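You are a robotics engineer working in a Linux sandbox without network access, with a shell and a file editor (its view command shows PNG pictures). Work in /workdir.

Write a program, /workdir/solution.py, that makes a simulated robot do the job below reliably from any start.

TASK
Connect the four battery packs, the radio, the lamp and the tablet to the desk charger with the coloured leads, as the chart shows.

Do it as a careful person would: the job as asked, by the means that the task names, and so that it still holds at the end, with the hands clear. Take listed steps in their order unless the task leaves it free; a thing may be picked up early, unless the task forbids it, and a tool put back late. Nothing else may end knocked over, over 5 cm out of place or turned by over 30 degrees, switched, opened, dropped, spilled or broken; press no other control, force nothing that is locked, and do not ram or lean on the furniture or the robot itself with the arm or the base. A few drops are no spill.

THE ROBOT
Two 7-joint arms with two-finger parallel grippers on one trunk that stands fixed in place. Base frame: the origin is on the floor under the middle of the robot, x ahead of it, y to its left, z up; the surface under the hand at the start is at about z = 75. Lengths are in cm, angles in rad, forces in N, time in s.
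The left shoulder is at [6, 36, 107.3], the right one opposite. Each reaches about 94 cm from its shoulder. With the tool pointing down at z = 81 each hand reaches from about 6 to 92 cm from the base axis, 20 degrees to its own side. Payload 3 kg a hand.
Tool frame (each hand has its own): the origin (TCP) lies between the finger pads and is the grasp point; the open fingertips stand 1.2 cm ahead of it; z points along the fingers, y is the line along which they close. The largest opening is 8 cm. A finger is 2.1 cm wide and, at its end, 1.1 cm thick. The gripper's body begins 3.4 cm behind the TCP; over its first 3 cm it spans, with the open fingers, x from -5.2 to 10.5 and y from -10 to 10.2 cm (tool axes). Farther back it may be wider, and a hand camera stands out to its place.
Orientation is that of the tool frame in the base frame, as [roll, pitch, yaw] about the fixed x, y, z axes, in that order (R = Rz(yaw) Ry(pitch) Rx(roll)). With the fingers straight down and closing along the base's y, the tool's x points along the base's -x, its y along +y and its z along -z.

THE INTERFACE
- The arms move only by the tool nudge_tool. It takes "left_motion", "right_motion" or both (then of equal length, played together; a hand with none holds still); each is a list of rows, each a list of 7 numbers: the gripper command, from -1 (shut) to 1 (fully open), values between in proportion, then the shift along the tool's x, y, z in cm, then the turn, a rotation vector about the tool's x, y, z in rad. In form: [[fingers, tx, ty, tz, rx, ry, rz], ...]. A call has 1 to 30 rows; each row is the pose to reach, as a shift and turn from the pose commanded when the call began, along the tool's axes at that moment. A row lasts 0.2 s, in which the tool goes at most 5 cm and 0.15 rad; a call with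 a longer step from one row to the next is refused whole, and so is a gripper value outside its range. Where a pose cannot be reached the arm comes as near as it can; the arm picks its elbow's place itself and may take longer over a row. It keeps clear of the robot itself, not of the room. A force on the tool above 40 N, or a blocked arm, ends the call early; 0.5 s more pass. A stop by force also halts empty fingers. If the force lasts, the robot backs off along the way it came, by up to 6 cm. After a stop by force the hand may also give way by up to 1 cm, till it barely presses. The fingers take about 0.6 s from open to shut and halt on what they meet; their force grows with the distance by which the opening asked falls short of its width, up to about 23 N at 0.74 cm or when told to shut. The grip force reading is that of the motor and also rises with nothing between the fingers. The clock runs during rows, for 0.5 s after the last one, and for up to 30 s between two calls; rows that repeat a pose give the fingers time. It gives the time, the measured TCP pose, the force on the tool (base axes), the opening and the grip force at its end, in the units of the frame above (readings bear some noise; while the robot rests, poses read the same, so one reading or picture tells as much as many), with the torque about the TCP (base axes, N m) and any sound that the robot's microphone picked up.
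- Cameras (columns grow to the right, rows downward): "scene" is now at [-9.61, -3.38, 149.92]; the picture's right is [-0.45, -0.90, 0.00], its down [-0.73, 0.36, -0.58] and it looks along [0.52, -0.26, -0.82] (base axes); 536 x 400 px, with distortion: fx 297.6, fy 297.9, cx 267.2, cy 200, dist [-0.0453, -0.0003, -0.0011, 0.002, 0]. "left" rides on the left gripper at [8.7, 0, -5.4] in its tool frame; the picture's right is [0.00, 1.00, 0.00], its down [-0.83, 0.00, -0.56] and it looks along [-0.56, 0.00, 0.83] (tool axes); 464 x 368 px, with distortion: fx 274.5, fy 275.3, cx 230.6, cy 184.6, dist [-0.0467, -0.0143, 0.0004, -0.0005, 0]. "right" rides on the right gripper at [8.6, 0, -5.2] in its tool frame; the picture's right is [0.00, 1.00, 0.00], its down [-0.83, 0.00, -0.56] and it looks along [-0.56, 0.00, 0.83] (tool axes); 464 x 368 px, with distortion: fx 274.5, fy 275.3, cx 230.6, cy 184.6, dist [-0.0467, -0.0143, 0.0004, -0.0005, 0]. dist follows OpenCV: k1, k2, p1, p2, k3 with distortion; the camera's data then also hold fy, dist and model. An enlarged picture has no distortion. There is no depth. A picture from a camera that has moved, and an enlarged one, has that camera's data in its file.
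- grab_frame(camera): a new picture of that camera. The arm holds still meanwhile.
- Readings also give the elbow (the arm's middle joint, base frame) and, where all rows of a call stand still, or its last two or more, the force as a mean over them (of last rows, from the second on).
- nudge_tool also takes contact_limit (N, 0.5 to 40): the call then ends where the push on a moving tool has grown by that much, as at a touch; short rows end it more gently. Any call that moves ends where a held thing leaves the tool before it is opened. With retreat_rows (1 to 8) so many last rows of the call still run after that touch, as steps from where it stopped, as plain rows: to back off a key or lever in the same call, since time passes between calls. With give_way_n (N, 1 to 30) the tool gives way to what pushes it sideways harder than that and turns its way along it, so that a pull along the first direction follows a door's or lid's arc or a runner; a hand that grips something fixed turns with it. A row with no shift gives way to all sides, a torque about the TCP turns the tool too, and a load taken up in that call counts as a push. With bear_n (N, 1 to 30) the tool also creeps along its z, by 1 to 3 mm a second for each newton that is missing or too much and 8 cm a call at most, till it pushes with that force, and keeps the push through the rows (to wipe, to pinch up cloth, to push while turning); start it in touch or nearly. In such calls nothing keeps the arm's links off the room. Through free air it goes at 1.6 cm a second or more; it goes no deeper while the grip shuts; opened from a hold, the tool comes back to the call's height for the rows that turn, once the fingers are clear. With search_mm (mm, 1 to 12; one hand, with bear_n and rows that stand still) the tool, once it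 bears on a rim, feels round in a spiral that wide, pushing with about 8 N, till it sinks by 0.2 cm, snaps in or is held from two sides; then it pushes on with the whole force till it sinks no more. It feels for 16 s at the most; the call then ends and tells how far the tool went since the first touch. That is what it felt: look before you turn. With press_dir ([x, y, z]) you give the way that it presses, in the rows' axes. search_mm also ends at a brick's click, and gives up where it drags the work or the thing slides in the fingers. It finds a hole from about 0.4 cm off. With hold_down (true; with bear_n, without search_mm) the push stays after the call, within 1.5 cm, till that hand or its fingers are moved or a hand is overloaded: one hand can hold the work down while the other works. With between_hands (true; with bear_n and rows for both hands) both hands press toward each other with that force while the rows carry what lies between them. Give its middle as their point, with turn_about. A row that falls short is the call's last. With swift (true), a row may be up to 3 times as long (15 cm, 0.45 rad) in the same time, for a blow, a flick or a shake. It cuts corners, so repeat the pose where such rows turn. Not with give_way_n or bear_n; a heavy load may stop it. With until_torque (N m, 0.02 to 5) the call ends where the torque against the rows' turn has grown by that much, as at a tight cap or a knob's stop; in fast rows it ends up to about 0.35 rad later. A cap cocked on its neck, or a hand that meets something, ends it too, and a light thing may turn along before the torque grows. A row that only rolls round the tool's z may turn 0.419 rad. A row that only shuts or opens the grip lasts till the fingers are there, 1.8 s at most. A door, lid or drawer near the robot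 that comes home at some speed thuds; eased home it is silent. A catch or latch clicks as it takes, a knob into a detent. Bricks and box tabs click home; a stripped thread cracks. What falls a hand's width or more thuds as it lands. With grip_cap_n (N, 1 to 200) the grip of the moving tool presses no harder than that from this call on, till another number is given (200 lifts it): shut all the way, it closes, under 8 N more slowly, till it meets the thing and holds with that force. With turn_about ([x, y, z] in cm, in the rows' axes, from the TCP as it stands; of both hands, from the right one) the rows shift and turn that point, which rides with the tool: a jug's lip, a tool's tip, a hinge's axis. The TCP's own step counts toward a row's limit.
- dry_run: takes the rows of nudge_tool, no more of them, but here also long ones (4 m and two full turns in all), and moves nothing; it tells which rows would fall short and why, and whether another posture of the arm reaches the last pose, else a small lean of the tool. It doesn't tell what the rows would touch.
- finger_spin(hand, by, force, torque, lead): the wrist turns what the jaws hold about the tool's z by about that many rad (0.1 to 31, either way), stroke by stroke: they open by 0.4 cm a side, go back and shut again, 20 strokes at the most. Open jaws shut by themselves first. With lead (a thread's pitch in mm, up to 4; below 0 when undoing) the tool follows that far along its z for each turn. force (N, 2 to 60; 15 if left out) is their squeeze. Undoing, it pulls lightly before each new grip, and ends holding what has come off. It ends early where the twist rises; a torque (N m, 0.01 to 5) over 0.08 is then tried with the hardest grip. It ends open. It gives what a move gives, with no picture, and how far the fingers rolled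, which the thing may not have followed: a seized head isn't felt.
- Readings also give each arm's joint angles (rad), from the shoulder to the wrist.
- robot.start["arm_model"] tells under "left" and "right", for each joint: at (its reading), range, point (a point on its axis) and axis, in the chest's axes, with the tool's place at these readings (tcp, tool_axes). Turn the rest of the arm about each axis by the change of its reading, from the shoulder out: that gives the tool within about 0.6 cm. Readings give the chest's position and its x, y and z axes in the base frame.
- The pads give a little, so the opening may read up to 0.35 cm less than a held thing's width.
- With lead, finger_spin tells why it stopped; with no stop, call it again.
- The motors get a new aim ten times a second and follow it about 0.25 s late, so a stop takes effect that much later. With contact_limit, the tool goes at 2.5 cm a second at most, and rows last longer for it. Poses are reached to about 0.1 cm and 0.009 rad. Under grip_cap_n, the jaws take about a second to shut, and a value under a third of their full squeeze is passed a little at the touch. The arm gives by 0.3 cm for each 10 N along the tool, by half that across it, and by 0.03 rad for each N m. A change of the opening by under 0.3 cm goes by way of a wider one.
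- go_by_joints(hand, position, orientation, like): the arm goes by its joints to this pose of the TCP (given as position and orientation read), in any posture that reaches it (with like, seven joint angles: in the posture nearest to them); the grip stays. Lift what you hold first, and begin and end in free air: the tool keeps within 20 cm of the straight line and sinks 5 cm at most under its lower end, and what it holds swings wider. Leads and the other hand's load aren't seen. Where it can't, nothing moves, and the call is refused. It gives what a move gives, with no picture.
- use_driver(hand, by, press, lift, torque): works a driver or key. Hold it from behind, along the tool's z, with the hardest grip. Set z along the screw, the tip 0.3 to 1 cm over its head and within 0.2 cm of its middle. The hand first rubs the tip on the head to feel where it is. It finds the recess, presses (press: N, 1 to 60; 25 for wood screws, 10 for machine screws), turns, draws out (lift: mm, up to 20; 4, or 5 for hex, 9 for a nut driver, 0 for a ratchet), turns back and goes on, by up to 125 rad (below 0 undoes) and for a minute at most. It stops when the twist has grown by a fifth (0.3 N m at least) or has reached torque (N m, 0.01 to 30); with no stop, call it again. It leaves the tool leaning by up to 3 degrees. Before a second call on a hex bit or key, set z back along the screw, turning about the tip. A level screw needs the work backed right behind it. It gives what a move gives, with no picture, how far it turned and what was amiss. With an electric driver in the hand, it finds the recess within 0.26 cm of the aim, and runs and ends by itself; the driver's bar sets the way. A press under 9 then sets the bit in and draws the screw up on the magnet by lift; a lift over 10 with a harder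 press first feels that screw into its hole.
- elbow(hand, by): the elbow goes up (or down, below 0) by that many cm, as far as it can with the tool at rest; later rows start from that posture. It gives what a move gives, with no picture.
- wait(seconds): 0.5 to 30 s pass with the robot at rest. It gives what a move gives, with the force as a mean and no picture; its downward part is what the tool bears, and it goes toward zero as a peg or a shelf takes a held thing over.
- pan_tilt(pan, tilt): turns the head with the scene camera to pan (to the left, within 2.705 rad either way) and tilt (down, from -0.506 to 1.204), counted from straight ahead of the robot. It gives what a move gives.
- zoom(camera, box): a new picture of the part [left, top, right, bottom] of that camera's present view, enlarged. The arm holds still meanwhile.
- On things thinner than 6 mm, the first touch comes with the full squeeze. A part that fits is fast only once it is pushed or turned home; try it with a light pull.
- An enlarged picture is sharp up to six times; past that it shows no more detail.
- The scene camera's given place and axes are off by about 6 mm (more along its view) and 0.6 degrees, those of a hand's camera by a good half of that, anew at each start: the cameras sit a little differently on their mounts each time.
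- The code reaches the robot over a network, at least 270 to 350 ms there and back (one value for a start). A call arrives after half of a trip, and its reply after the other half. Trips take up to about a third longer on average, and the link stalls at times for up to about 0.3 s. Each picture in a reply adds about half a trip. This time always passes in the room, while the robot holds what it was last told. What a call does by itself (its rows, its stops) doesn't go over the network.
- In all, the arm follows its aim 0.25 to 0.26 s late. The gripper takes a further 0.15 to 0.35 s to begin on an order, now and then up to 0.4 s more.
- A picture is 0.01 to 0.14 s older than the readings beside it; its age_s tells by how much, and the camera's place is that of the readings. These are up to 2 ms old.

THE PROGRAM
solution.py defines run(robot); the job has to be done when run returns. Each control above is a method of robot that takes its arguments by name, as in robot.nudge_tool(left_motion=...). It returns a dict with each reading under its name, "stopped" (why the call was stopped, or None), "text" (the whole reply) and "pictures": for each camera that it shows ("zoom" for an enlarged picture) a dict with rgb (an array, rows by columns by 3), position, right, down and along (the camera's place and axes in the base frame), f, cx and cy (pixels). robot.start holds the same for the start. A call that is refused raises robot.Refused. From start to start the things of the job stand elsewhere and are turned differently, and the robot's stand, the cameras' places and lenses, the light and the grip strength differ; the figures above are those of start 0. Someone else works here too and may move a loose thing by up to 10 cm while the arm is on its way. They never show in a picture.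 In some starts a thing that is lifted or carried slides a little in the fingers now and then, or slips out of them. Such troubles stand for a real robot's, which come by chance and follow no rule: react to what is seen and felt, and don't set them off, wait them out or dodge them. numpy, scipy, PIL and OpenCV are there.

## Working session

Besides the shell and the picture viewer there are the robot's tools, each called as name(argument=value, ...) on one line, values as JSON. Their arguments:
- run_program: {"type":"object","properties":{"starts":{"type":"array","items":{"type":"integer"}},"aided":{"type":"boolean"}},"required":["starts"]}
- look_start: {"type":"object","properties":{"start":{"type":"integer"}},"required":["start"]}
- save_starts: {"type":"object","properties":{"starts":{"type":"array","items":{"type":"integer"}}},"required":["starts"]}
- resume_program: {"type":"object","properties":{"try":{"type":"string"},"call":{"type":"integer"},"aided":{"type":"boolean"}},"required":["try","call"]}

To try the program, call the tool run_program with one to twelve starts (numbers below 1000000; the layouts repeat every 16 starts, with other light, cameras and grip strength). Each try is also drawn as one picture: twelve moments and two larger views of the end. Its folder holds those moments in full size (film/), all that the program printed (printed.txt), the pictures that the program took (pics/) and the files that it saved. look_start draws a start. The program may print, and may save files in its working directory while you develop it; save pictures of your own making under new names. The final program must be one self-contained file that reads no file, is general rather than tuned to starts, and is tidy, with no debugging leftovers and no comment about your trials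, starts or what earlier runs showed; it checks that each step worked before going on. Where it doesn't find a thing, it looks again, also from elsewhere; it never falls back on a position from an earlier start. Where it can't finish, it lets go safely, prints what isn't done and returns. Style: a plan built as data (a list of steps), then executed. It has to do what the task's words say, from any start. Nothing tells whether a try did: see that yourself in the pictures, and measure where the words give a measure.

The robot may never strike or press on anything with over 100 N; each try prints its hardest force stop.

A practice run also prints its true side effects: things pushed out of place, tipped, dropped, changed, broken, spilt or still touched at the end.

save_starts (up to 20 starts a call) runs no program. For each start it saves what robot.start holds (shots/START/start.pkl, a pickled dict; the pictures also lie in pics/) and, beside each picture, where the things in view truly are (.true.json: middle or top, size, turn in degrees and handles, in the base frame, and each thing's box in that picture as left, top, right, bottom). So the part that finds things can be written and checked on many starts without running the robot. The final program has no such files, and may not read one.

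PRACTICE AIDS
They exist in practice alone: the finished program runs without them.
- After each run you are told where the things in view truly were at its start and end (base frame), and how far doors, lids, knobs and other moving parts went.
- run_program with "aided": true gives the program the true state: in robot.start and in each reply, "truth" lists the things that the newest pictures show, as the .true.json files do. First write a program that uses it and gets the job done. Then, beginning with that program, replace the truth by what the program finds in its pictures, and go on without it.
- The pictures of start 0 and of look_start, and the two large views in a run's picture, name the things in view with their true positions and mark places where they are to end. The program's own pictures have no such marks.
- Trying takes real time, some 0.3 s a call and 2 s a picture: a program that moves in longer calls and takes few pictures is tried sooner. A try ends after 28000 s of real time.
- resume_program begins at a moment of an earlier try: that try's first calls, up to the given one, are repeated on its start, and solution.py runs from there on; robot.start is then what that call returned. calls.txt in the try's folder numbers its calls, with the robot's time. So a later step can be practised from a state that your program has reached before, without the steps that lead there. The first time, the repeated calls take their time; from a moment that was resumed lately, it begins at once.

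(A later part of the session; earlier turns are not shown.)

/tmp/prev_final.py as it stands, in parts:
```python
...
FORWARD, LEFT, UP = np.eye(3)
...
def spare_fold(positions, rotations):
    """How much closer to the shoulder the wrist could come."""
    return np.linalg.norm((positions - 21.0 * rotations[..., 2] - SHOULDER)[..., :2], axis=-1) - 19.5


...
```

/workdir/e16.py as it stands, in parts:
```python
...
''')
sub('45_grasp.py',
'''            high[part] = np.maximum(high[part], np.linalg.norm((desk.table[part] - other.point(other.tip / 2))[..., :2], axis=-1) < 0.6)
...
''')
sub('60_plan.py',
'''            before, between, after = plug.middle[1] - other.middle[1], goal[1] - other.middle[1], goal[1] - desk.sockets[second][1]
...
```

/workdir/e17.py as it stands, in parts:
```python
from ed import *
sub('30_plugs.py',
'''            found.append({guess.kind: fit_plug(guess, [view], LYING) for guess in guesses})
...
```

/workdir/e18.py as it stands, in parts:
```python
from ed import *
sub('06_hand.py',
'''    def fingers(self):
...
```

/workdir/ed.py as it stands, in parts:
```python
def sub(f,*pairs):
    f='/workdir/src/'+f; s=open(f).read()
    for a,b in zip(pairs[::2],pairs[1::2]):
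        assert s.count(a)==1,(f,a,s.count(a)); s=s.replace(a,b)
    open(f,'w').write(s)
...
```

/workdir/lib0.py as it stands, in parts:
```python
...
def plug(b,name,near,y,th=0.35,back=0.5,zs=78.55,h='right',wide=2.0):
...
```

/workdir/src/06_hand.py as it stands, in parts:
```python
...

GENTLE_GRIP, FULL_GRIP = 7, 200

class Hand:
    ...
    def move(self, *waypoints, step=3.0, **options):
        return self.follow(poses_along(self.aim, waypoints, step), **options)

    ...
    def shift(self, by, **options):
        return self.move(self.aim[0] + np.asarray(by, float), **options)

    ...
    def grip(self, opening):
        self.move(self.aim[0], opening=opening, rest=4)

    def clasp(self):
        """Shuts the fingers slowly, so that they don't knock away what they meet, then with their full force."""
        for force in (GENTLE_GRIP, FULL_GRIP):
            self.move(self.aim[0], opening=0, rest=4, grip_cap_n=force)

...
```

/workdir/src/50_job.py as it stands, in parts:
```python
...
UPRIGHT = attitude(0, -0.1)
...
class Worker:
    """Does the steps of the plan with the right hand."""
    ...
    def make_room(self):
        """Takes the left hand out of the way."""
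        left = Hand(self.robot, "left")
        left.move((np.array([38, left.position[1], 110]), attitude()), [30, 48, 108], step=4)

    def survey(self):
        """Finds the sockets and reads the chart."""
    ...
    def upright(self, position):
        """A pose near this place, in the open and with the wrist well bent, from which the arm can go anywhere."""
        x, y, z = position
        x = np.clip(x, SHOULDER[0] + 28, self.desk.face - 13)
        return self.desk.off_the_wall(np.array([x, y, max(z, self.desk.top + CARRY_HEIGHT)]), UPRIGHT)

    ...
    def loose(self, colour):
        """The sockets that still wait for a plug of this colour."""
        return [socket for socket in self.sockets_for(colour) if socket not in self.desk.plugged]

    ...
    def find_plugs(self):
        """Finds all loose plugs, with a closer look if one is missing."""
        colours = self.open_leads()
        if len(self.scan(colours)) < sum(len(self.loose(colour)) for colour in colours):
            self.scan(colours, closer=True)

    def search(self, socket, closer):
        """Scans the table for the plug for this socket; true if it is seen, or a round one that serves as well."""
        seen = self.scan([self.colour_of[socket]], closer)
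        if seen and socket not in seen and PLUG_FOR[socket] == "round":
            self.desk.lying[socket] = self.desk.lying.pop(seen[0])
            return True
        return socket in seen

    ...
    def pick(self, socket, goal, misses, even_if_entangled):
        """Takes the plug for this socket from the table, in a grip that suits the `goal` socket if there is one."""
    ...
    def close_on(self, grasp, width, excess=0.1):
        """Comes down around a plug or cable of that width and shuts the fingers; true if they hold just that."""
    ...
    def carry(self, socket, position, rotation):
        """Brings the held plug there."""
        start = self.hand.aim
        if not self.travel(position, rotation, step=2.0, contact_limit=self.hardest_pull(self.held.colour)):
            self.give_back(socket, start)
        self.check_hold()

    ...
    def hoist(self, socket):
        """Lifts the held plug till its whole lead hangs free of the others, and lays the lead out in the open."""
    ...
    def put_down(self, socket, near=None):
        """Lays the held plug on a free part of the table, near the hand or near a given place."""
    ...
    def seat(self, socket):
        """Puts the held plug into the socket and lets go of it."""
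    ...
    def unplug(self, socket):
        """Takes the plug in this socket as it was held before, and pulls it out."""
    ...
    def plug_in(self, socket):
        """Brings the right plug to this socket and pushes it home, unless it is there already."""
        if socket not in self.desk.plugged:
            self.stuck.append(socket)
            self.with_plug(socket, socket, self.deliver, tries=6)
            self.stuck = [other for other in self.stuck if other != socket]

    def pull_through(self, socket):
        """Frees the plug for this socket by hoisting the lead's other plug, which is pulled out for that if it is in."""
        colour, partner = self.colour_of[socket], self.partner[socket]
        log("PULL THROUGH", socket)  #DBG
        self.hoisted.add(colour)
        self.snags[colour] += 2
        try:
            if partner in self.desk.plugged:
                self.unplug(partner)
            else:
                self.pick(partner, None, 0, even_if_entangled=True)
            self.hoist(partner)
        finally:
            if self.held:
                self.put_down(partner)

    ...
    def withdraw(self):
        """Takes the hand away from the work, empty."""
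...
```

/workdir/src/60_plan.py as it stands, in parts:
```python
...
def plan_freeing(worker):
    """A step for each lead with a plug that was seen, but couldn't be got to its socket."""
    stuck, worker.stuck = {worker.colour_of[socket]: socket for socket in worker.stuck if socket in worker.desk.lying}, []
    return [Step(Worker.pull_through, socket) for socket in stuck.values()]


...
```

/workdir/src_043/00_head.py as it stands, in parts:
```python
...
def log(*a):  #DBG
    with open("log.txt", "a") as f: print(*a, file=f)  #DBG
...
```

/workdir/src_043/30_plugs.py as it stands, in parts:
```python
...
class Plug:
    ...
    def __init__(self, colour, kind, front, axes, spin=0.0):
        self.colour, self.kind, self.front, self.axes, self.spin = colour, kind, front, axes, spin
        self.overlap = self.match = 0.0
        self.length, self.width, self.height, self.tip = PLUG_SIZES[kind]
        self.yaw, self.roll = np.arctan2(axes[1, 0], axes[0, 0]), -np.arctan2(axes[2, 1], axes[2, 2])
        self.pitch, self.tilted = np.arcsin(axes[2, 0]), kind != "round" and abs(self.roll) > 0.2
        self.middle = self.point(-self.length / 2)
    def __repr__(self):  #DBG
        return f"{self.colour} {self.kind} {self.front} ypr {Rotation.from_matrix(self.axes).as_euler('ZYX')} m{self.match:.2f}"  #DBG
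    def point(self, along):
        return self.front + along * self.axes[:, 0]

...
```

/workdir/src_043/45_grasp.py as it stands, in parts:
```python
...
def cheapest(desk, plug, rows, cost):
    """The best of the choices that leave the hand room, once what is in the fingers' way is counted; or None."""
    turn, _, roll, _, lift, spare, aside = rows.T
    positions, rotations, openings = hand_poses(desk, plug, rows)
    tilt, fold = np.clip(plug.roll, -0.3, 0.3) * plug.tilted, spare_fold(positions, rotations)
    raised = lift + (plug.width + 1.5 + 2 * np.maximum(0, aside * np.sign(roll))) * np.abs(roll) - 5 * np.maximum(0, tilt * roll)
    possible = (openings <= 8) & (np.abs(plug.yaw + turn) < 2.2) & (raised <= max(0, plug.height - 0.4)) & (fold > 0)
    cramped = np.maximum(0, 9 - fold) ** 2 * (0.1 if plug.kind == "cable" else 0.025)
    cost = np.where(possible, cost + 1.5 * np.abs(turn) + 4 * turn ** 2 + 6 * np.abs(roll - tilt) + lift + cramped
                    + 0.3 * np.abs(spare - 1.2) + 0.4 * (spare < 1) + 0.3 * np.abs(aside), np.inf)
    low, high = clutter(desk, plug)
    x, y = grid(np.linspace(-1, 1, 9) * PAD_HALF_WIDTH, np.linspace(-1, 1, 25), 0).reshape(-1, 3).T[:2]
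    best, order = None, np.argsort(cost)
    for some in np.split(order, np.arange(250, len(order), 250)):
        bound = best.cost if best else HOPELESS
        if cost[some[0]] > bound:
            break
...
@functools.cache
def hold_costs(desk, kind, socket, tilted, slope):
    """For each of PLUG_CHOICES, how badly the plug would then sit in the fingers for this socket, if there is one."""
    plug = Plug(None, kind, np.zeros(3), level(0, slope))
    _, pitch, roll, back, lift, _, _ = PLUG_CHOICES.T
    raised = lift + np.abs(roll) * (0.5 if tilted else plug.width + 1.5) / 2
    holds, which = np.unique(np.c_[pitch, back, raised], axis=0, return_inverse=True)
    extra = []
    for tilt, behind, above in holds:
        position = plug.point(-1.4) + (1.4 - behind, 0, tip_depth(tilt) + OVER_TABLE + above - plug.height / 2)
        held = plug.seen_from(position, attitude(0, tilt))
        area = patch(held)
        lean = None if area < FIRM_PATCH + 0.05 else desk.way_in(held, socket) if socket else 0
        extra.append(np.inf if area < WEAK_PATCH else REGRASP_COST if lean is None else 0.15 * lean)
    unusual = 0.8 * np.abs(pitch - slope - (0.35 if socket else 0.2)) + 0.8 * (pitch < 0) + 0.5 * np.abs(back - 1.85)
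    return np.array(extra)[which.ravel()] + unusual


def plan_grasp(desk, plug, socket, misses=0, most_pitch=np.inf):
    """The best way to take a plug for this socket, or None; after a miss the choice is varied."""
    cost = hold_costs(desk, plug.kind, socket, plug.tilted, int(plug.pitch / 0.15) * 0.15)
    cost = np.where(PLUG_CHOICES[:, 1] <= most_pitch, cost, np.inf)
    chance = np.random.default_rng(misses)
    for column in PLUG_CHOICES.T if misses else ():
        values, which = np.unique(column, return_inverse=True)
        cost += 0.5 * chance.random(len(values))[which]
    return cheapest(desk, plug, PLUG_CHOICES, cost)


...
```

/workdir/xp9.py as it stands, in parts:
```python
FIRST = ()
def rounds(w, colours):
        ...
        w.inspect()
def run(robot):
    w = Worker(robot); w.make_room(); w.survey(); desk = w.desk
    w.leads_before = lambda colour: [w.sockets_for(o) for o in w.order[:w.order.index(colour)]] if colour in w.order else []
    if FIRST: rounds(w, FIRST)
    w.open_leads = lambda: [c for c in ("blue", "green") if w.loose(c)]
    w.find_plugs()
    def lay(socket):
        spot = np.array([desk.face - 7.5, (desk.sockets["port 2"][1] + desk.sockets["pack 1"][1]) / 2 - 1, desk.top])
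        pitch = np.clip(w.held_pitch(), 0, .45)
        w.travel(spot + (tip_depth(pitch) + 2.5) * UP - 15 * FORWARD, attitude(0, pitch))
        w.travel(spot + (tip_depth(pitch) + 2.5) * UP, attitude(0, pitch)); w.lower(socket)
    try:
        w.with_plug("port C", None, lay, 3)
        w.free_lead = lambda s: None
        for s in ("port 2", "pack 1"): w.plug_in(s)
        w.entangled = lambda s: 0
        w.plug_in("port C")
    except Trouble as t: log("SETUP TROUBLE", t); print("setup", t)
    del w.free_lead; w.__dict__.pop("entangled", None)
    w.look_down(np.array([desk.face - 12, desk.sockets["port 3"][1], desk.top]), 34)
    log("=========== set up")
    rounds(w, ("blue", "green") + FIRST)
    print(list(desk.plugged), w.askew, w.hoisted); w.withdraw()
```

View /workdir/m.png

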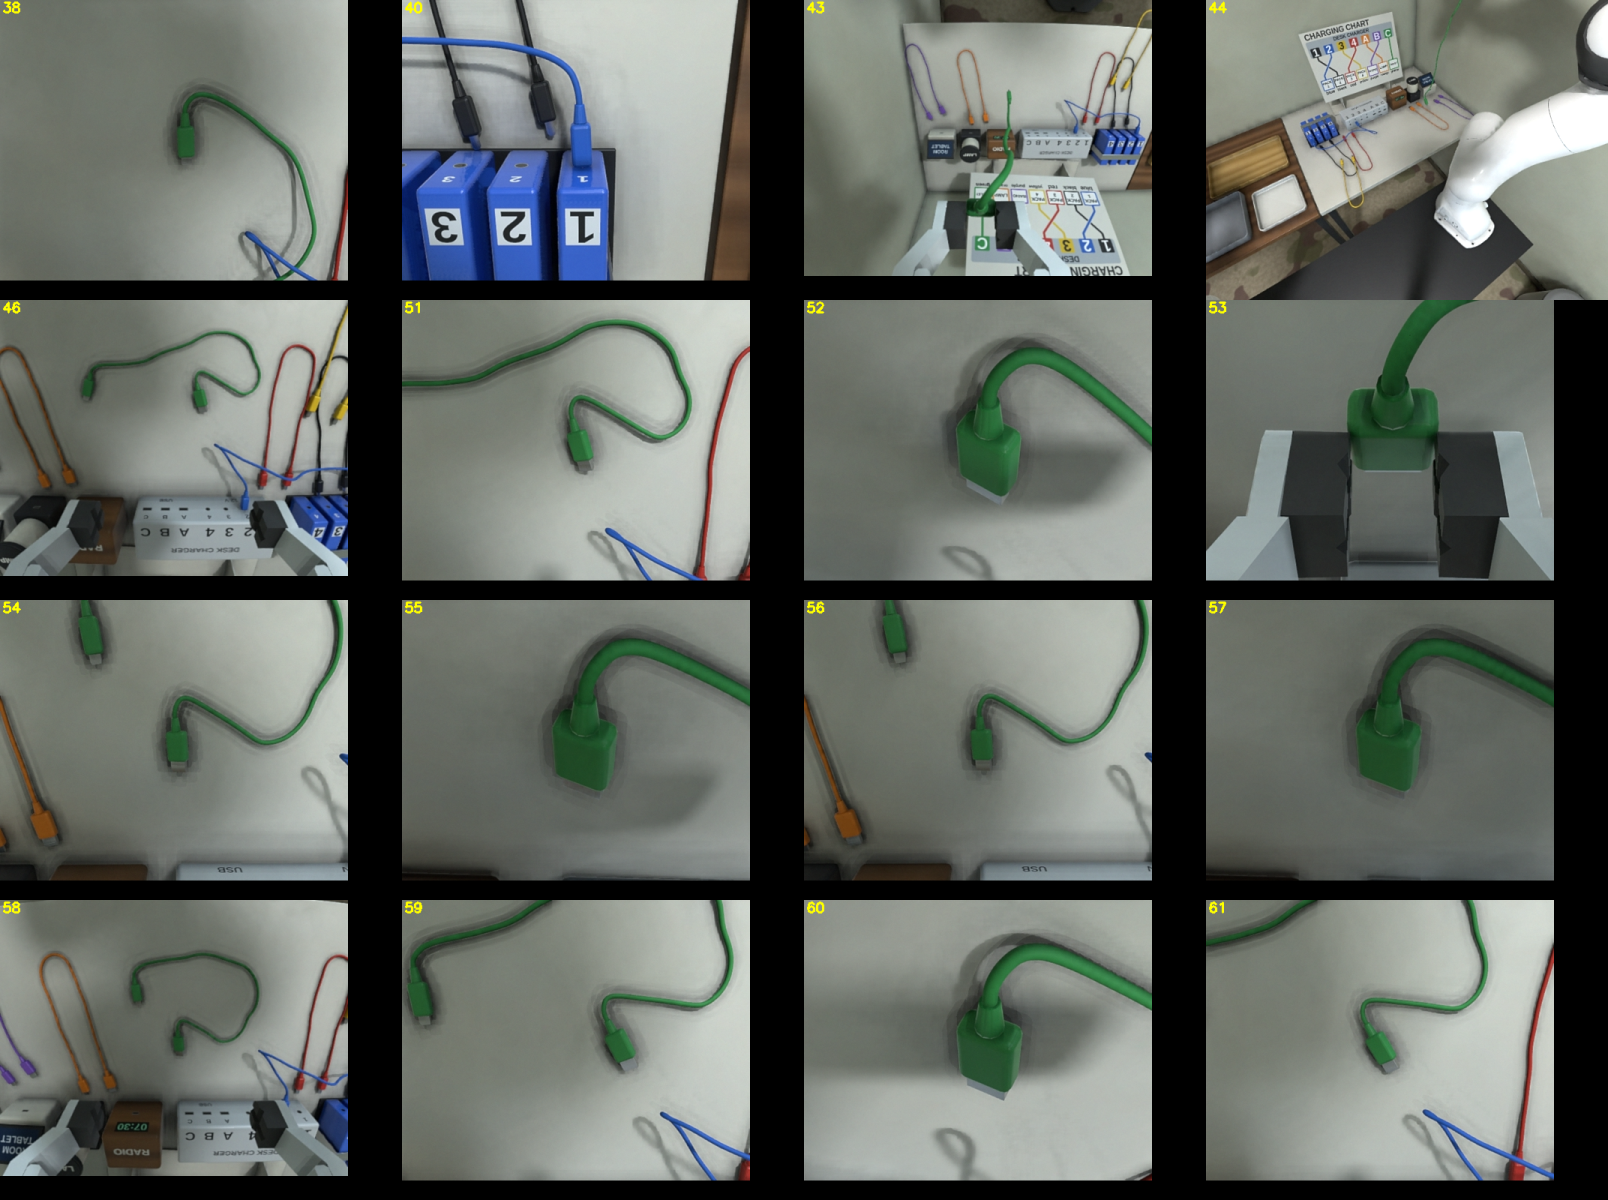

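```bash
cd /workdir && python - <<'E'
import glob,re,numpy as np
rows=[]
for f in sorted(glob.glob('runs/03[2478]_start*/log.txt')+glob.glob('runs/04[02]_start*/log.txt')):
    L=open(f).read().split('\n')
    for i,l in enumerate(L):
        m=re.match(r'\s*second look (\w+) (flat|small) \[.*?\] ypr \[(.*?)\] m(\S+) \w+ \w+ \[(.*?)\] ypr \[(.*?)\] m(\S+)',l)
        if m:
            roll=float(m[6].split()[2]); gain=float(m[7])-float(m[4]); z=float(m[5].split()[2])
            w=None; out='ok'; hr=None; pa=None
            for k in L[i+1:i+40]:
                if k.startswith('STEP'): break
                if (' clasp ' in k or ' close_on ' in k):
                    w=float(re.search(r' w (\S+)',k)[1]); hr=re.findall(r'\[(.*?)\]',k)[1].split()[1]
                if 'patch' in k and pa is None: pa=k.split()[1]
                if k.startswith('TROUBLE'): out=k[8:40]; break
            rows.append((f.split('/')[1],i,m[2],roll,round(gain,2),z,hr,w,pa,out))
print(len(rows))
for r in rows:
    if abs(r[3])>0.2 and (r[4]>0.005 or r[-1]!='ok'): print(r)
print('width odd:')
for r in rows:
    W={'flat':1.6,'small':1.3}[r[2]]
    if r[7] and 0<=r[7]-W<0.22: print(r)
E
grep -n -A42 "def pick" src/50_job.py
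```

```text
600
('032_start205', 1072, 'small', -0.54, -0.06, 75.76, '0.08', 1.57, None, "the fingers don't hold it alone")
('037_start276', 1050, 'flat', 0.4, -0.03, 75.83, '-0.08', 1.17, None, "the fingers don't hold it alone")
('038_start335', 1265, 'small', -0.24, 0.02, 75.53, '-0.', 1.16, '1.19', 'the plug needs a better grip')
('042_start356', 1280, 'small', 0.26, 0.01, 75.56, '-0.', 1.43, None, "the fingers don't hold it alone")
('042_start356', 1340, 'flat', -0.34, 0.03, 75.7, '-0.', 1.72, None, "the fingers don't hold it alone")
('042_start356', 1361, 'flat', -0.37, 0.04, 75.75, '0.', 1.71, None, "the fingers don't hold it alone")
('042_start358', 1042, 'small', -0.41, -0.04, 75.91, '-0.08', 1.22, '0.75', 'the plug needs a better grip')
width odd:
('042_start356', 1048, 'small', -0.05, -0.01, 75.38, '0.', 1.51, None, "the fingers don't hold it alone")
('042_start356', 1280, 'small', 0.26, 0.01, 75.56, '-0.', 1.43, None, "the fingers don't hold it alone")
('042_start356', 1340, 'flat', -0.34, 0.03, 75.7, '-0.', 1.72, None, "the fingers don't hold it alone")
('042_start356', 1361, 'flat', -0.37, 0.04, 75.75, '0.', 1.71, None, "the fingers don't hold it alone")
291:    def pick(self, socket, goal, misses, even_if_entangled):
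292-        """Takes the plug for this socket from the table, in a grip that suits the `goal` socket if there is one."""
293-        hand, desk = self.hand, self.desk
294-        plug, above = self.locate(socket)
295-        if self.entangled(socket) and not even_if_entangled:
296-            raise Blocked("its plug is entangled with another lead")
297-        grasp, most_pitch = self.approach(plug, goal, misses)
298-        views = [above, self.look(plug.middle, 9)]
299-        lying, leaning = (fit_plug(plug, views, spread) for spread in (LYING, LEANING))
300-        closer = leaning if leaning.match > lying.match + 0.04 else lying
301-        log("    second look", lying, leaning)  #DBG
302-        if closer.match < 0.4:
303-            raise Trouble("the plug isn't where it was seen")
304-        if closer.match > 0.7:
305-            plug, grasp = closer, plan_grasp(desk, closer, goal, misses, most_pitch) or grasp
306-        on_edge = plug.kind == "round" and abs(leaning.roll) > 0.3
307-        if not self.close_on(grasp, plug.width, 0.37 if on_edge else 0.0):
308-            if plug.kind != "round" and abs(hand.width + 0.08 - plug.height) < 0.15:
309-                self.turn_over(socket, plug, misses)
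310-                raise Askew("the plug stands on its side")
311-            hand.grip(max(hand.width, plug.width) + 1)
312-            raise Trouble("the fingers don't hold it alone")
313-        held = plug.seen_from(hand.position, hand.rotation)
314-        along = held.axes[:, 0] * (1, 0, 1) / np.hypot(*held.axes[::2, 0])
315-        self.held = held.at(held.point(-1.4) * (1, 0, 1) + 1.4 * along, np.c_[along, LEFT, np.cross(along, LEFT)])
316-        self.held.spin = np.pi / 4 * (hand.width > plug.width + 0.1)
317-        back = max(0, plug.point(plug.tip)[0] - (desk.face - 4))
318-        hand.move(hand.aim[0] + 1.3 * UP, hand.aim[0] + (-back, 0, 1.8), step=0.5, rest=0, contact_limit=SNAG_FORCE)
319-        if self.anchor(socket) is None and (misses > 1 or self.in_the_way(socket, self.connected()) > 1):
320-            self.free_lead(socket)
321-
322-    def approach(self, plug, goal, misses):
323-        """Brings the hand over a plug, with less pitch if the arm is cramped; gives the grasp and the pitch allowed."""
324-        for most_pitch in (0.6, 0.25, 0.1, -0.1):
325-            grasp = plan_grasp(self.desk, plug, goal, misses, most_pitch)
326-            if grasp:
327-                with contextlib.suppress(Awkward):
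328-                    self.hover(grasp)
329-                    return grasp, most_pitch
330-        raise Blocked("the plug lies out of the hand's reach")
331-
332-    def turn_over(self, socket, plug, attempt):
333-        """Gets a plug that the fingers hold on its side to lie flat: takes the twist out of its cable, or tips it over."""
```

```bash
cd /workdir && grep -n "tilt" src/30_plugs.py src/45_grasp.py | cut -c1-190; python - <<'E'
from ed import sub
sub('30_plugs.py','''        self.pitch, self.tilted = np.arcsin(axes[2, 0]), kind != "round" and abs(self.roll) > 0.2
        self.middle = self.point(-self.length / 2)
''','''        self.pitch, self.middle = np.arcsin(axes[2, 0]), self.point(-self.length / 2)
''')
sub('45_grasp.py','''    tilt, fold = np.clip(plug.roll, -0.3, 0.3) * plug.tilted, spare_fold(positions, rotations)
''','''    fold = spare_fold(positions, rotations)
''',''' * np.abs(roll) - 5 * np.maximum(0, tilt * roll)
''',''' * np.abs(roll)
''','6 * np.abs(roll - tilt)','6 * np.abs(roll)',
'def hold_costs(desk, kind, socket, tilted, slope):','def hold_costs(desk, kind, socket, slope):',
'(0.5 if tilted else plug.width + 1.5) / 2','(plug.width + 1.5) / 2',
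'socket, plug.tilted, int(','socket, int(')
sub('06_hand.py','GENTLE_GRIP, FULL_GRIP = 7, 200','SLIDING_GRIP, GENTLE_GRIP, FULL_GRIP = 3, 7, 200')
sub('50_job.py','''        if not self.close_on(grasp, plug.width, 0.37 if on_edge else 0.0):
''','''        if not (self.close_on(grasp, plug.width, 0.37 if on_edge else 0.0) or self.press_flat(plug)):
''',
'''    def turn_over(self, socket, plug, attempt):
''','''    def press_flat(self, plug):
        """If the fingers hold a tilted plug by its edges, presses it flat on the table; true if they then hold it well."""
        hand = self.hand
        if plug.kind == "round" or not 0 <= hand.width - plug.width < 0.23:
            return False
        hand.grip(hand.width + 0.5)
        hand.shift(0.3 * UP, step=0.15)
        hand.move(hand.aim[0], opening=0, rest=4, grip_cap_n=SLIDING_GRIP)
        hand.shift(-0.6 * UP, step=0.07, contact_limit=8)
        hand.clasp()
        hand.shift(0.2 * UP, step=0.1)
        return -0.27 < hand.width - plug.width < 0

    def turn_over(self, socket, plug, attempt):
''',
'''                self.pick(partner, None, 0, even_if_entangled=True)
            self.hoist(partner)
''','''                self.pick(partner, partner, 0, even_if_entangled=True)
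            self.hoist(partner)
            self.seat(partner)
''',
'''        """Frees the plug for this socket by hoisting the lead's other plug, which is pulled out for that if it is in."""
''','''        """Frees the plug for this socket: takes the lead's other plug, even out of its socket, hoists it and seats it."""
''')
sub('60_plan.py','''    """A step for each lead with a plug that was seen, but couldn't be got to its socket."""
    stuck, worker.stuck = {worker.colour_of[socket]: socket for socket in worker.stuck if socket in worker.desk.lying}, []
''','''    """A step for each lead with a plug that couldn't be got to its socket."""
    stuck, worker.stuck = {worker.colour_of[socket]: socket for socket in worker.stuck}, []
''')
E
sed -i '/self.robot.grab_frame(camera="scene")  #DBG/d' src/50_job.py
python - <<'E'
s=open('xp9.py').read()
s=s.replace('''def run(robot):
    w = Worker(robot); w.make_room(); w.survey(); desk = w.desk
''','''LIMIT = 1150
def kink(w):
    desk = w.desk
    w.open_leads = lambda: [c for c in ("green",) if w.loose(c)]
    w.find_plugs(); w.order = ("green",)
    w.plug_in("port C")
    w.pick("tablet", None, 0, True)
    w.carry("tablet", *w.upright(w.hand.aim[0]))
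    p = desk.sockets["port C"]
    w.hand.move((np.array([desk.face - 13, p[1] + 30, desk.top + 8]), UPRIGHT))
    w.hand.move(np.array([desk.face - 13, p[1] + 50, desk.top + 5]), step=1.0, contact_limit=2.5)
    w.hand.move(np.array([desk.face - 15, p[1] + 10, desk.top + 8]))
    w.put_down("tablet", p + (-18, -12, 0))
    w.unplug("port C"); w.carry("port C", *w.upright(w.hand.aim[0])); w.put_down("port C")
    log("=========== set up")
    rounds(w, ("green",))
    log("=========== hoist")
    w.unplug("port C"); w.carry("port C", *w.upright(w.hand.aim[0])); w.put_down("port C")
    w.stuck = ["port C"]
    rounds(w, ("green",))
    print("kink", list(desk.plugged), w.askew, w.hoisted); w.withdraw()
def run(robot):
    w = Worker(robot); w.make_room(); w.survey(); desk = w.desk
''').replace('''    if FIRST: rounds(w, FIRST)
''','''    if desk.sockets["port C"][1] > -35: return kink(w)
''')
open('xp10.py','w').write(s)
E
python build.py final && python names.py; python build.py xp10.py
```

```text
src/30_plugs.py:31:        self.pitch, self.tilted = np.arcsin(axes[2, 0]), kind != "round" and abs(self.roll) > 0.2
src/45_grasp.py:75:    tilt, fold = np.clip(plug.roll, -0.3, 0.3) * plug.tilted, spare_fold(positions, rotations)
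src/45_grasp.py:76:    raised = lift + (plug.width + 1.5 + 2 * np.maximum(0, aside * np.sign(roll))) * np.abs(roll) - 5 * np.maximum(0, tilt * roll)
src/45_grasp.py:79:    cost = np.where(possible, cost + 1.5 * np.abs(turn) + 4 * turn ** 2 + 6 * np.abs(roll - tilt) + lift + cramped
src/45_grasp.py:111:def hold_costs(desk, kind, socket, tilted, slope):
src/45_grasp.py:115:    raised = lift + np.abs(roll) * (0.5 if tilted else plug.width + 1.5) / 2
src/45_grasp.py:118:    for tilt, behind, above in holds:
src/45_grasp.py:119:        position = plug.point(-1.4) + (1.4 - behind, 0, tip_depth(tilt) + OVER_TABLE + above - plug.height / 2)
src/45_grasp.py:120:        held = plug.seen_from(position, attitude(0, tilt))
src/45_grasp.py:130:    cost = hold_costs(desk, plug.kind, socket, plug.tilted, int(plug.pitch / 0.15) * 0.15)
2097 lines
unused sort_colours mask
ATTR? self STEP 696
long lines 0
2224 lines
```

run_program(starts=[2,3,6,22,5,21,9,4])

```text
start 2: the program crashed; ended at 252 s after 111 calls; force stops 0; side effects: none; picture: runs/046_start2/film.png
truly, at the start (base frame, cm): yellow charging lead middle [48.9, 5.9, 75.2]; yellow barrel plug middle [60.7, 9.4, 75.5], turned -85.0 degrees; yellow barrel plug middle [61.1, 4.6, 75.5], turned -85.0 degrees; black charging lead middle [56.6, 0.9, 75.2]; black barrel plug middle [69.1, 2.8, 75.5], turned -106.0 degrees; black barrel plug middle [67.8, -1.9, 75.5], turned -106.0 degrees; red charging lead middle [57.1, -18.4, 75.2]; red barrel plug middle [66.8, -10.9, 75.5], turned -64.0 degrees; red barrel plug middle [69.0, -15.2, 75.5], turned -64.0 degrees; blue charging lead middle [56.5, -33.5, 75.6]; blue barrel plug middle [66.7, -26.7, 75.5], turned -72.0 degrees; blue barrel plug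 middle [68.2, -31.3, 75.5], turned -72.0 degrees; green charging lead middle [50.0, -29.6, 75.2]; green flat plug middle [61.7, -33.3, 75.4], turned -118.0 degrees; green small plug middle [59.3, -37.4, 75.4], turned -118.0 degrees; orange charging lead middle [45.2, -42.3, 75.2]
truly, at the end (base frame, cm): yellow charging lead middle [48.9, 5.9, 75.2]; yellow barrel plug middle [60.7, 9.4, 75.5], turned -85.0 degrees; yellow barrel plug middle [61.1, 4.6, 75.5], turned -85.0 degrees; black charging lead middle [56.6, 0.9, 75.2]; black barrel plug middle [69.1, 2.8, 75.5], turned -106.0 degrees; black barrel plug middle [67.8, -1.9, 75.5], turned -106.0 degrees; red charging lead middle [56.9, -18.0, 75.2]; red barrel plug middle [66.8, -10.9, 75.5], turned -64.0 degrees; red barrel plug middle [68.9, -15.2, 75.5], turned -64.0 degrees; blue charging lead middle [58.2, -24.2, 75.6]; blue barrel plug middle [69.7, -26.2, 75.5], turned -124.0 degrees; blue barrel plug middle [68.5, -31.2, 75.5], turned -122.0 degrees; green charging lead middle [53.6, -28.8, 75.9]; green flat plug middle [70.1, -27.6, 78.4], turned -100.0 degrees; green small plug middle [53.5, -38.1, 75.9], turned -92.0 degrees; orange flat plug middle [57.5, -41.6, 75.4], turned -98.0 degrees
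Traceback (most recent call last):
  File "solution.py", line 2205, in run
    if desk.sockets["port C"][1] > -35: return kink(w)
                                               ~~~~^^^
  File "solution.py", line 2194, in kink
    w.unplug("port C"); w.carry("port C", *w.upright(w.hand.aim[0])); w.put_down("port C")
    ~~~~~~~~^^^^^^^^^^
  File "solution.py", line 1901, in unplug
    raise Trouble("the lead's other plug can't be pulled out")
<run_path>.Trouble: the lead's other plug can't be pulled out

start 3: the program crashed; ended at 221 s after 94 calls; force stops 0; side effects: none; picture: runs/046_start3/film.png
truly, at the start (base frame, cm): yellow charging lead middle [44.7, 19.8, 75.4]; yellow barrel plug middle [56.9, 20.3, 75.5], turned -96.0 degrees; yellow barrel plug middle [56.4, 15.7, 75.5], turned -105.0 degrees; black charging lead middle [44.4, 14.1, 75.2]; black barrel plug middle [55.2, 8.5, 75.5], turned -122.0 degrees; black barrel plug middle [52.4, 4.6, 75.5], turned -126.0 degrees; red charging lead middle [40.2, 0.7, 75.2]; red barrel plug middle [52.5, -0.3, 75.5], turned -106.0 degrees; red barrel plug middle [51.2, -4.9, 75.5], turned -106.0 degrees; blue charging lead middle [45.3, -9.3, 75.2]; blue barrel plug middle [57.6, -10.0, 75.5], turned -105.0 degrees; blue barrel plug middle [56.4, -14.7, 75.5], turned -105.0 degrees; green charging lead middle [36.0, -24.9, 75.3]; green flat plug middle [46.5, -19.0, 75.4], turned -68.0 degrees; green small plug middle [48.2, -23.4, 75.4], turned -72.0 degrees; orange charging lead middle [37.5, -30.3, 75.2]
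truly, at the end (base frame, cm): yellow charging lead middle [44.7, 19.8, 75.4]; yellow barrel plug middle [56.9, 20.3, 75.5], turned -96.0 degrees; yellow barrel plug middle [56.4, 15.7, 75.5], turned -105.0 degrees; black charging lead middle [44.4, 14.1, 75.2]; black barrel plug middle [55.2, 8.5, 75.5], turned -122.0 degrees; black barrel plug middle [52.4, 4.6, 75.5], turned -126.0 degrees; red charging lead middle [40.2, 0.6, 75.2]; red barrel plug middle [52.5, -0.3, 75.5], turned -106.0 degrees; red barrel plug middle [51.2, -4.9, 75.5], turned -104.0 degrees; blue charging lead middle [45.3, -9.2, 75.2]; blue barrel plug middle [57.6, -10.0, 75.5], turned -105.0 degrees; blue barrel plug middle [56.4, -14.7, 75.5], turned -105.0 degrees; green charging lead middle [42.8, -18.4, 76.2]; green flat plug middle [60.1, -17.6, 78.4], turned -99.0 degrees; green small plug middle [42.0, -26.1, 75.9], turned -90.0 degrees; charging chart middle [80.7, -14.2, 93.4], turned -89.0 degrees
Traceback (most recent call last):
  File "solution.py", line 2205, in run
    if desk.sockets["port C"][1] > -35: return kink(w)
                                               ~~~~^^^
  File "solution.py", line 2194, in kink
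    w.unplug("port C"); w.carry("port C", *w.upright(w.hand.aim[0])); w.put_down("port C")
    ~~~~~~~~^^^^^^^^^^
  File "solution.py", line 1901, in unplug
    raise Trouble("the lead's other plug can't be pulled out")
<run_path>.Trouble: the lead's other plug can't be pulled out

start 6: the program crashed; ended at 224 s after 92 calls; force stops 0; side effects: none; picture: runs/046_start6/film.png
truly, at the start (base frame, cm): yellow charging lead middle [36.6, 10.0, 75.2]; yellow barrel plug middle [48.9, 8.7, 75.5], turned -108.0 degrees; yellow barrel plug middle [47.4, 4.1, 75.5], turned -108.0 degrees; black charging lead middle [46.7, -5.4, 75.2]; black barrel plug middle [58.8, -2.9, 75.5], turned -90.0 degrees; black barrel plug middle [58.9, -7.7, 75.5], turned -90.0 degrees; red charging lead middle [42.4, -13.7, 75.2]; red barrel plug middle [54.6, -13.0, 75.5], turned -98.0 degrees; red barrel plug middle [54.0, -17.7, 75.5], turned -98.0 degrees; blue charging lead middle [44.2, -31.3, 75.3]; blue barrel plug middle [55.6, -27.1, 75.5], turned -81.0 degrees; blue barrel plug middle [56.4, -31.9, 75.5], turned -81.0 degrees; green charging lead middle [35.3, -27.2, 75.2]; green flat plug middle [47.3, -24.3, 75.4], turned -87.0 degrees; green small plug middle [47.4, -29.1, 75.4], turned -87.0 degrees; orange charging lead middle [43.8, -42.3, 75.2]
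truly, at the end (base frame, cm): yellow charging lead middle [36.6, 10.0, 75.2]; yellow barrel plug middle [48.9, 8.7, 75.5], turned -108.0 degrees; yellow barrel plug middle [47.4, 4.1, 75.5], turned -108.0 degrees; black charging lead middle [46.7, -5.4, 75.2]; black barrel plug middle [58.8, -2.9, 75.5], turned -90.0 degrees; black barrel plug middle [58.9, -7.7, 75.5], turned -90.0 degrees; red charging lead middle [42.4, -13.5, 75.2]; red barrel plug middle [54.6, -13.0, 75.5], turned -98.0 degrees; red barrel plug middle [54.0, -17.6, 75.5], turned -104.0 degrees; blue charging lead middle [46.9, -18.0, 75.6]; blue barrel plug middle [54.2, -27.4, 75.7], turned -131.0 degrees; blue barrel plug middle [52.8, -27.8, 75.5], turned -141.0 degrees; green charging lead middle [46.6, -34.3, 76.0]; green flat plug middle [60.1, -27.5, 78.4], turned -104.0 degrees; green small plug middle [51.6, -48.3, 75.9], turned -110.0 degrees; charging chart middle [80.9, -21.4, 93.4], turned -92.0 degrees
Traceback (most recent call last):
  File "solution.py", line 2205, in run
    if desk.sockets["port C"][1] > -35: return kink(w)
                                               ~~~~^^^
  File "solution.py", line 2194, in kink
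    w.unplug("port C"); w.carry("port C", *w.upright(w.hand.aim[0])); w.put_down("port C")
    ~~~~~~~~^^^^^^^^^^
  File "solution.py", line 1901, in unplug
    raise Trouble("the lead's other plug can't be pulled out")
<run_path>.Trouble: the lead's other plug can't be pulled out

start 22: the program crashed; ended at 228 s after 94 calls; force stops 0; side effects: none; picture: runs/046_start22/film.png
truly, at the start (base frame, cm): yellow charging lead middle [36.6, 10.0, 75.2]; yellow barrel plug middle [48.9, 8.6, 75.5], turned -108.0 degrees; yellow barrel plug middle [47.4, 4.1, 75.5], turned -108.0 degrees; black charging lead middle [46.7, -5.4, 75.2]; black barrel plug middle [58.8, -3.0, 75.5], turned -90.0 degrees; black barrel plug middle [58.9, -7.8, 75.5], turned -90.0 degrees; red charging lead middle [42.4, -13.7, 75.2]; red barrel plug middle [54.6, -13.0, 75.5], turned -98.0 degrees; red barrel plug middle [54.0, -17.8, 75.5], turned -98.0 degrees; blue charging lead middle [44.1, -31.4, 75.3]; blue barrel plug middle [55.6, -27.2, 75.5], turned -81.0 degrees; blue barrel plug middle [56.4, -31.9, 75.5], turned -81.0 degrees; green charging lead middle [35.3, -27.3, 75.2]; green flat plug middle [47.3, -24.3, 75.4], turned -87.0 degrees; green small plug middle [47.3, -29.2, 75.4], turned -87.0 degrees; orange charging lead middle [43.8, -42.3, 75.2]
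truly, at the end (base frame, cm): yellow charging lead middle [36.6, 10.0, 75.2]; yellow barrel plug middle [48.9, 8.6, 75.5], turned -108.0 degrees; yellow barrel plug middle [47.4, 4.1, 75.5], turned -108.0 degrees; black charging lead middle [46.7, -5.4, 75.2]; black barrel plug middle [58.8, -3.0, 75.5], turned -90.0 degrees; black barrel plug middle [58.9, -7.8, 75.5], turned -90.0 degrees; red charging lead middle [42.4, -13.6, 75.2]; red barrel plug middle [54.6, -13.0, 75.5], turned -96.0 degrees; red barrel plug middle [54.0, -17.7, 75.5], turned -102.0 degrees; blue charging lead middle [46.9, -18.2, 75.6]; blue barrel plug middle [53.9, -27.9, 75.7], turned -133.0 degrees; blue barrel plug middle [52.5, -28.2, 75.5], turned -143.0 degrees; green charging lead middle [46.5, -34.3, 76.0]; green flat plug middle [60.1, -27.6, 78.4], turned -100.0 degrees; green small plug middle [51.4, -48.6, 75.9], turned -111.0 degrees; orange flat plug middle [56.0, -40.7, 75.4], turned -93.0 degrees
Traceback (most recent call last):
  File "solution.py", line 2205, in run
    if desk.sockets["port C"][1] > -35: return kink(w)
                                               ~~~~^^^
  File "solution.py", line 2194, in kink
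    w.unplug("port C"); w.carry("port C", *w.upright(w.hand.aim[0])); w.put_down("port C")
    ~~~~~~~~^^^^^^^^^^
  File "solution.py", line 1901, in unplug
    raise Trouble("the lead's other plug can't be pulled out")
<run_path>.Trouble: the lead's other plug can't be pulled out

start 5: the program ran to its end; ended at 854 s after 351 calls; force stops 0; side effects: none; picture: runs/046_start5/film.png
truly, at the start (base frame, cm): yellow charging lead middle [33.9, -7.7, 75.2]; yellow barrel plug middle [46.2, -8.1, 75.6], turned -106.0 degrees; yellow barrel plug middle [45.0, -13.0, 75.6], turned -99.0 degrees; black charging lead middle [47.1, -8.5, 75.2]; black barrel plug middle [58.5, -3.6, 75.5], turned -78.0 degrees; black barrel plug middle [59.4, -8.3, 75.5], turned -78.0 degrees; red charging lead middle [45.7, -16.5, 75.2]; red barrel plug middle [57.7, -13.8, 75.5], turned -89.0 degrees; red barrel plug middle [57.8, -18.6, 75.5], turned -89.0 degrees; blue charging lead middle [40.7, -25.0, 75.2]; blue barrel plug middle [52.4, -28.8, 75.5], turned -120.0 degrees; blue barrel plug middle [50.0, -33.0, 75.5], turned -120.0 degrees; green charging lead middle [41.6, -48.5, 75.2]; green flat plug middle [52.2, -42.2, 75.4], turned -70.0 degrees; green small plug middle [53.7, -46.7, 75.4], turned -70.0 degrees; orange charging lead middle [46.1, -56.1, 75.2]
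truly, at the end (base frame, cm): yellow charging lead middle [32.3, -7.1, 75.1]; yellow barrel plug middle [44.0, -5.1, 75.6], turned -100.0 degrees; yellow barrel plug middle [44.4, -12.4, 75.5], turned -102.0 degrees; black charging lead middle [46.5, -7.0, 75.2]; black barrel plug middle [57.7, -3.5, 75.5], turned -91.0 degrees; black barrel plug middle [59.3, -8.3, 75.5], turned -79.0 degrees; red charging lead middle [45.8, -16.1, 75.2]; red barrel plug middle [57.9, -13.7, 75.5], turned -88.0 degrees; red barrel plug middle [57.8, -18.6, 75.5], turned -88.0 degrees; blue charging lead middle [51.6, -12.5, 77.4]; blue barrel plug middle [60.3, -22.4, 78.5], turned -88.0 degrees; blue barrel plug middle [60.2, -1.4, 78.6], turned -87.0 degrees; green charging lead middle [51.9, -50.5, 76.4]; green flat plug middle [60.3, -37.9, 78.6], turned -90.0 degrees; green small plug middle [60.1, -65.6, 78.6], turned -94.0 degrees; orange charging lead middle [46.1, -56.2, 75.2]
['port 2', 'pack 1', 'port C', 'tablet'] {} set()

start 21: the program ran to its end; ended at 795 s after 311 calls; force stops 0; side effects: none; picture: runs/046_start21/film.png
truly, at the start (base frame, cm): yellow charging lead middle [33.9, -7.7, 75.2]; yellow barrel plug middle [46.2, -8.1, 75.6], turned -106.0 degrees; yellow barrel plug middle [45.0, -13.0, 75.6], turned -99.0 degrees; black charging lead middle [47.1, -8.5, 75.2]; black barrel plug middle [58.5, -3.6, 75.5], turned -78.0 degrees; black barrel plug middle [59.4, -8.3, 75.5], turned -78.0 degrees; red charging lead middle [45.7, -16.5, 75.2]; red barrel plug middle [57.7, -13.8, 75.5], turned -89.0 degrees; red barrel plug middle [57.8, -18.6, 75.5], turned -89.0 degrees; blue charging lead middle [40.7, -25.0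, 75.2]; blue barrel plug middle [52.4, -28.8, 75.5], turned -120.0 degrees; blue barrel plug middle [50.0, -33.0, 75.5], turned -120.0 degrees; green charging lead middle [41.6, -48.5, 75.2]; green flat plug middle [52.2, -42.2, 75.4], turned -70.0 degrees; green small plug middle [53.7, -46.7, 75.4], turned -70.0 degrees; orange charging lead middle [46.1, -56.1, 75.2]
truly, at the end (base frame, cm): yellow charging lead middle [33.9, -7.7, 75.2]; yellow barrel plug middle [46.2, -8.1, 75.6], turned -106.0 degrees; yellow barrel plug middle [45.1, -12.7, 75.6], turned -97.0 degrees; black charging lead middle [47.1, -8.5, 75.2]; black barrel plug middle [58.5, -3.6, 75.5], turned -78.0 degrees; black barrel plug middle [59.4, -8.3, 75.5], turned -78.0 degrees; red charging lead middle [46.3, -14.9, 75.4]; red barrel plug middle [57.9, -16.9, 75.5], turned -116.0 degrees; red barrel plug middle [57.9, -18.5, 75.5], turned -93.0 degrees; blue charging lead middle [53.0, -16.5, 78.9]; blue barrel plug middle [60.2, -22.4, 78.7], turned -88.0 degrees; blue barrel plug middle [60.3, -1.3, 78.6], turned -89.0 degrees; green charging lead middle [52.8, -48.7, 76.2]; green flat plug middle [60.3, -37.9, 78.6], turned -90.0 degrees; green small plug middle [60.1, -65.7, 78.4], turned -90.0 degrees; orange charging lead middle [46.1, -56.1, 75.2]
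tablet: its lead keeps catching
['port 2', 'pack 1', 'port C', 'tablet'] {} {'green'}

start 9: the program ran to its end; ended at 1151 s after 492 calls; force stops 0; side effects: cs blue lead a is still touched; picture: runs/046_start9/film.png
truly, at the start (base frame, cm): yellow charging lead middle [37.3, -2.3, 75.2]; yellow barrel plug middle [49.3, 0.3, 75.5], turned -89.0 degrees; yellow barrel plug middle [49.4, -4.5, 75.5], turned -89.0 degrees; black charging lead middle [46.1, -8.2, 75.2]; black barrel plug middle [58.2, -6.0, 75.5], turned -91.0 degrees; black barrel plug middle [58.2, -10.8, 75.5], turned -91.0 degrees; red charging lead middle [45.6, -16.2, 75.2]; red barrel plug middle [57.9, -16.5, 75.5], turned -103.0 degrees; red barrel plug middle [56.9, -21.2, 75.5], turned -103.0 degrees; blue charging lead middle [45.6, -31.0, 75.2]; blue barrel plug middle [56.5, -25.3, 75.5], turned -74.0 degrees; blue barrel plug middle [57.8, -29.9, 75.5], turned -74.0 degrees; green charging lead middle [45.9, -46.1, 75.4]; green flat plug middle [56.5, -39.8, 75.5], turned -69.0 degrees; green small plug middle [57.6, -43.6, 75.5], turned -74.0 degrees; orange charging lead middle [46.1, -46.2, 75.4]
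truly, at the end (base frame, cm): yellow charging lead middle [36.3, -3.3, 75.2]; yellow barrel plug middle [48.3, -1.0, 75.5], turned -100.0 degrees; yellow barrel plug middle [48.3, -5.9, 75.5], turned -82.0 degrees; black charging lead middle [46.6, -9.3, 75.2]; black barrel plug middle [58.3, -6.1, 75.5], turned -85.0 degrees; black barrel plug middle [59.0, -9.5, 75.5], turned -82.0 degrees; red charging lead middle [44.9, -22.3, 75.2]; red barrel plug middle [55.6, -14.8, 75.5], turned -64.0 degrees; red barrel plug middle [57.6, -25.2, 75.5], turned -91.0 degrees; blue charging lead middle [45.1, -17.2, 76.4]; blue barrel plug middle [58.4, -22.4, 78.7], turned -94.0 degrees; blue barrel plug middle [33.4, -20.2, 75.6], turned -22.0 degrees; green charging lead middle [49.1, -34.1, 76.2]; green flat plug middle [60.2, -37.8, 78.7], turned -93.0 degrees; green small plug middle [59.5, -38.1, 75.4], turned -96.0 degrees; charging chart middle [80.1, -39.4, 93.4], turned -88.0 degrees
port 2: its plug wasn't found
pack 1: the fingers don't hold it alone

start 4: the program ran to its end; ended at 615 s after 259 calls; force stops 0; side effects: none; picture: runs/046_start4/film.png
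truly, at the start (base frame, cm): yellow charging lead middle [48.3, -2.7, 75.2]; yellow barrel plug middle [60.3, 0.4, 75.5], turned -86.0 degrees; yellow barrel plug middle [60.6, -4.4, 75.5], turned -86.0 degrees; black charging lead middle [50.5, -10.8, 75.2]; black barrel plug middle [62.7, -9.7, 75.5], turned -96.0 degrees; black barrel plug middle [62.2, -14.5, 75.5], turned -96.0 degrees; red charging lead middle [50.4, -20.7, 75.2]; red barrel plug middle [62.6, -21.7, 75.5], turned -106.0 degrees; red barrel plug middle [61.3, -26.3, 75.5], turned -106.0 degrees; blue charging lead middle [48.4, -29.2, 75.2]; blue barrel plug middle [61.0, -30.0, 75.5], turned -95.0 degrees; blue barrel plug middle [59.3, -33.6, 75.5], turned -102.0 degrees; green charging lead middle [51.3, -38.4, 75.2]; green flat plug middle [63.5, -40.7, 75.4], turned -107.0 degrees; green small plug middle [61.5, -44.9, 75.4], turned -113.0 degrees; orange charging lead middle [45.8, -57.5, 75.4]
truly, at the end (base frame, cm): yellow charging lead middle [48.3, -2.7, 75.2]; yellow barrel plug middle [60.3, 0.4, 75.5], turned -86.0 degrees; yellow barrel plug middle [60.6, -4.4, 75.5], turned -86.0 degrees; black charging lead middle [47.9, -15.2, 75.2]; black barrel plug middle [62.4, -9.6, 75.5], turned -80.0 degrees; black barrel plug middle [55.4, -26.1, 75.5], turned -111.0 degrees; red charging lead middle [48.1, -25.8, 75.2]; red barrel plug middle [59.8, -27.3, 75.5], turned -92.0 degrees; red barrel plug middle [59.8, -28.5, 75.5], turned -92.0 degrees; blue charging lead middle [62.3, -13.1, 77.5]; blue barrel plug middle [70.3, -22.4, 78.6], turned -90.0 degrees; blue barrel plug middle [70.3, -1.4, 78.6], turned -87.0 degrees; green charging lead middle [65.8, -52.3, 77.0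]; green flat plug middle [70.3, -37.9, 78.5], turned -89.0 degrees; green small plug middle [70.2, -65.5, 78.6], turned -95.0 degrees; orange charging lead middle [45.8, -57.5, 75.4]
['port 2', 'pack 1', 'port C', 'tablet'] {} set()
```

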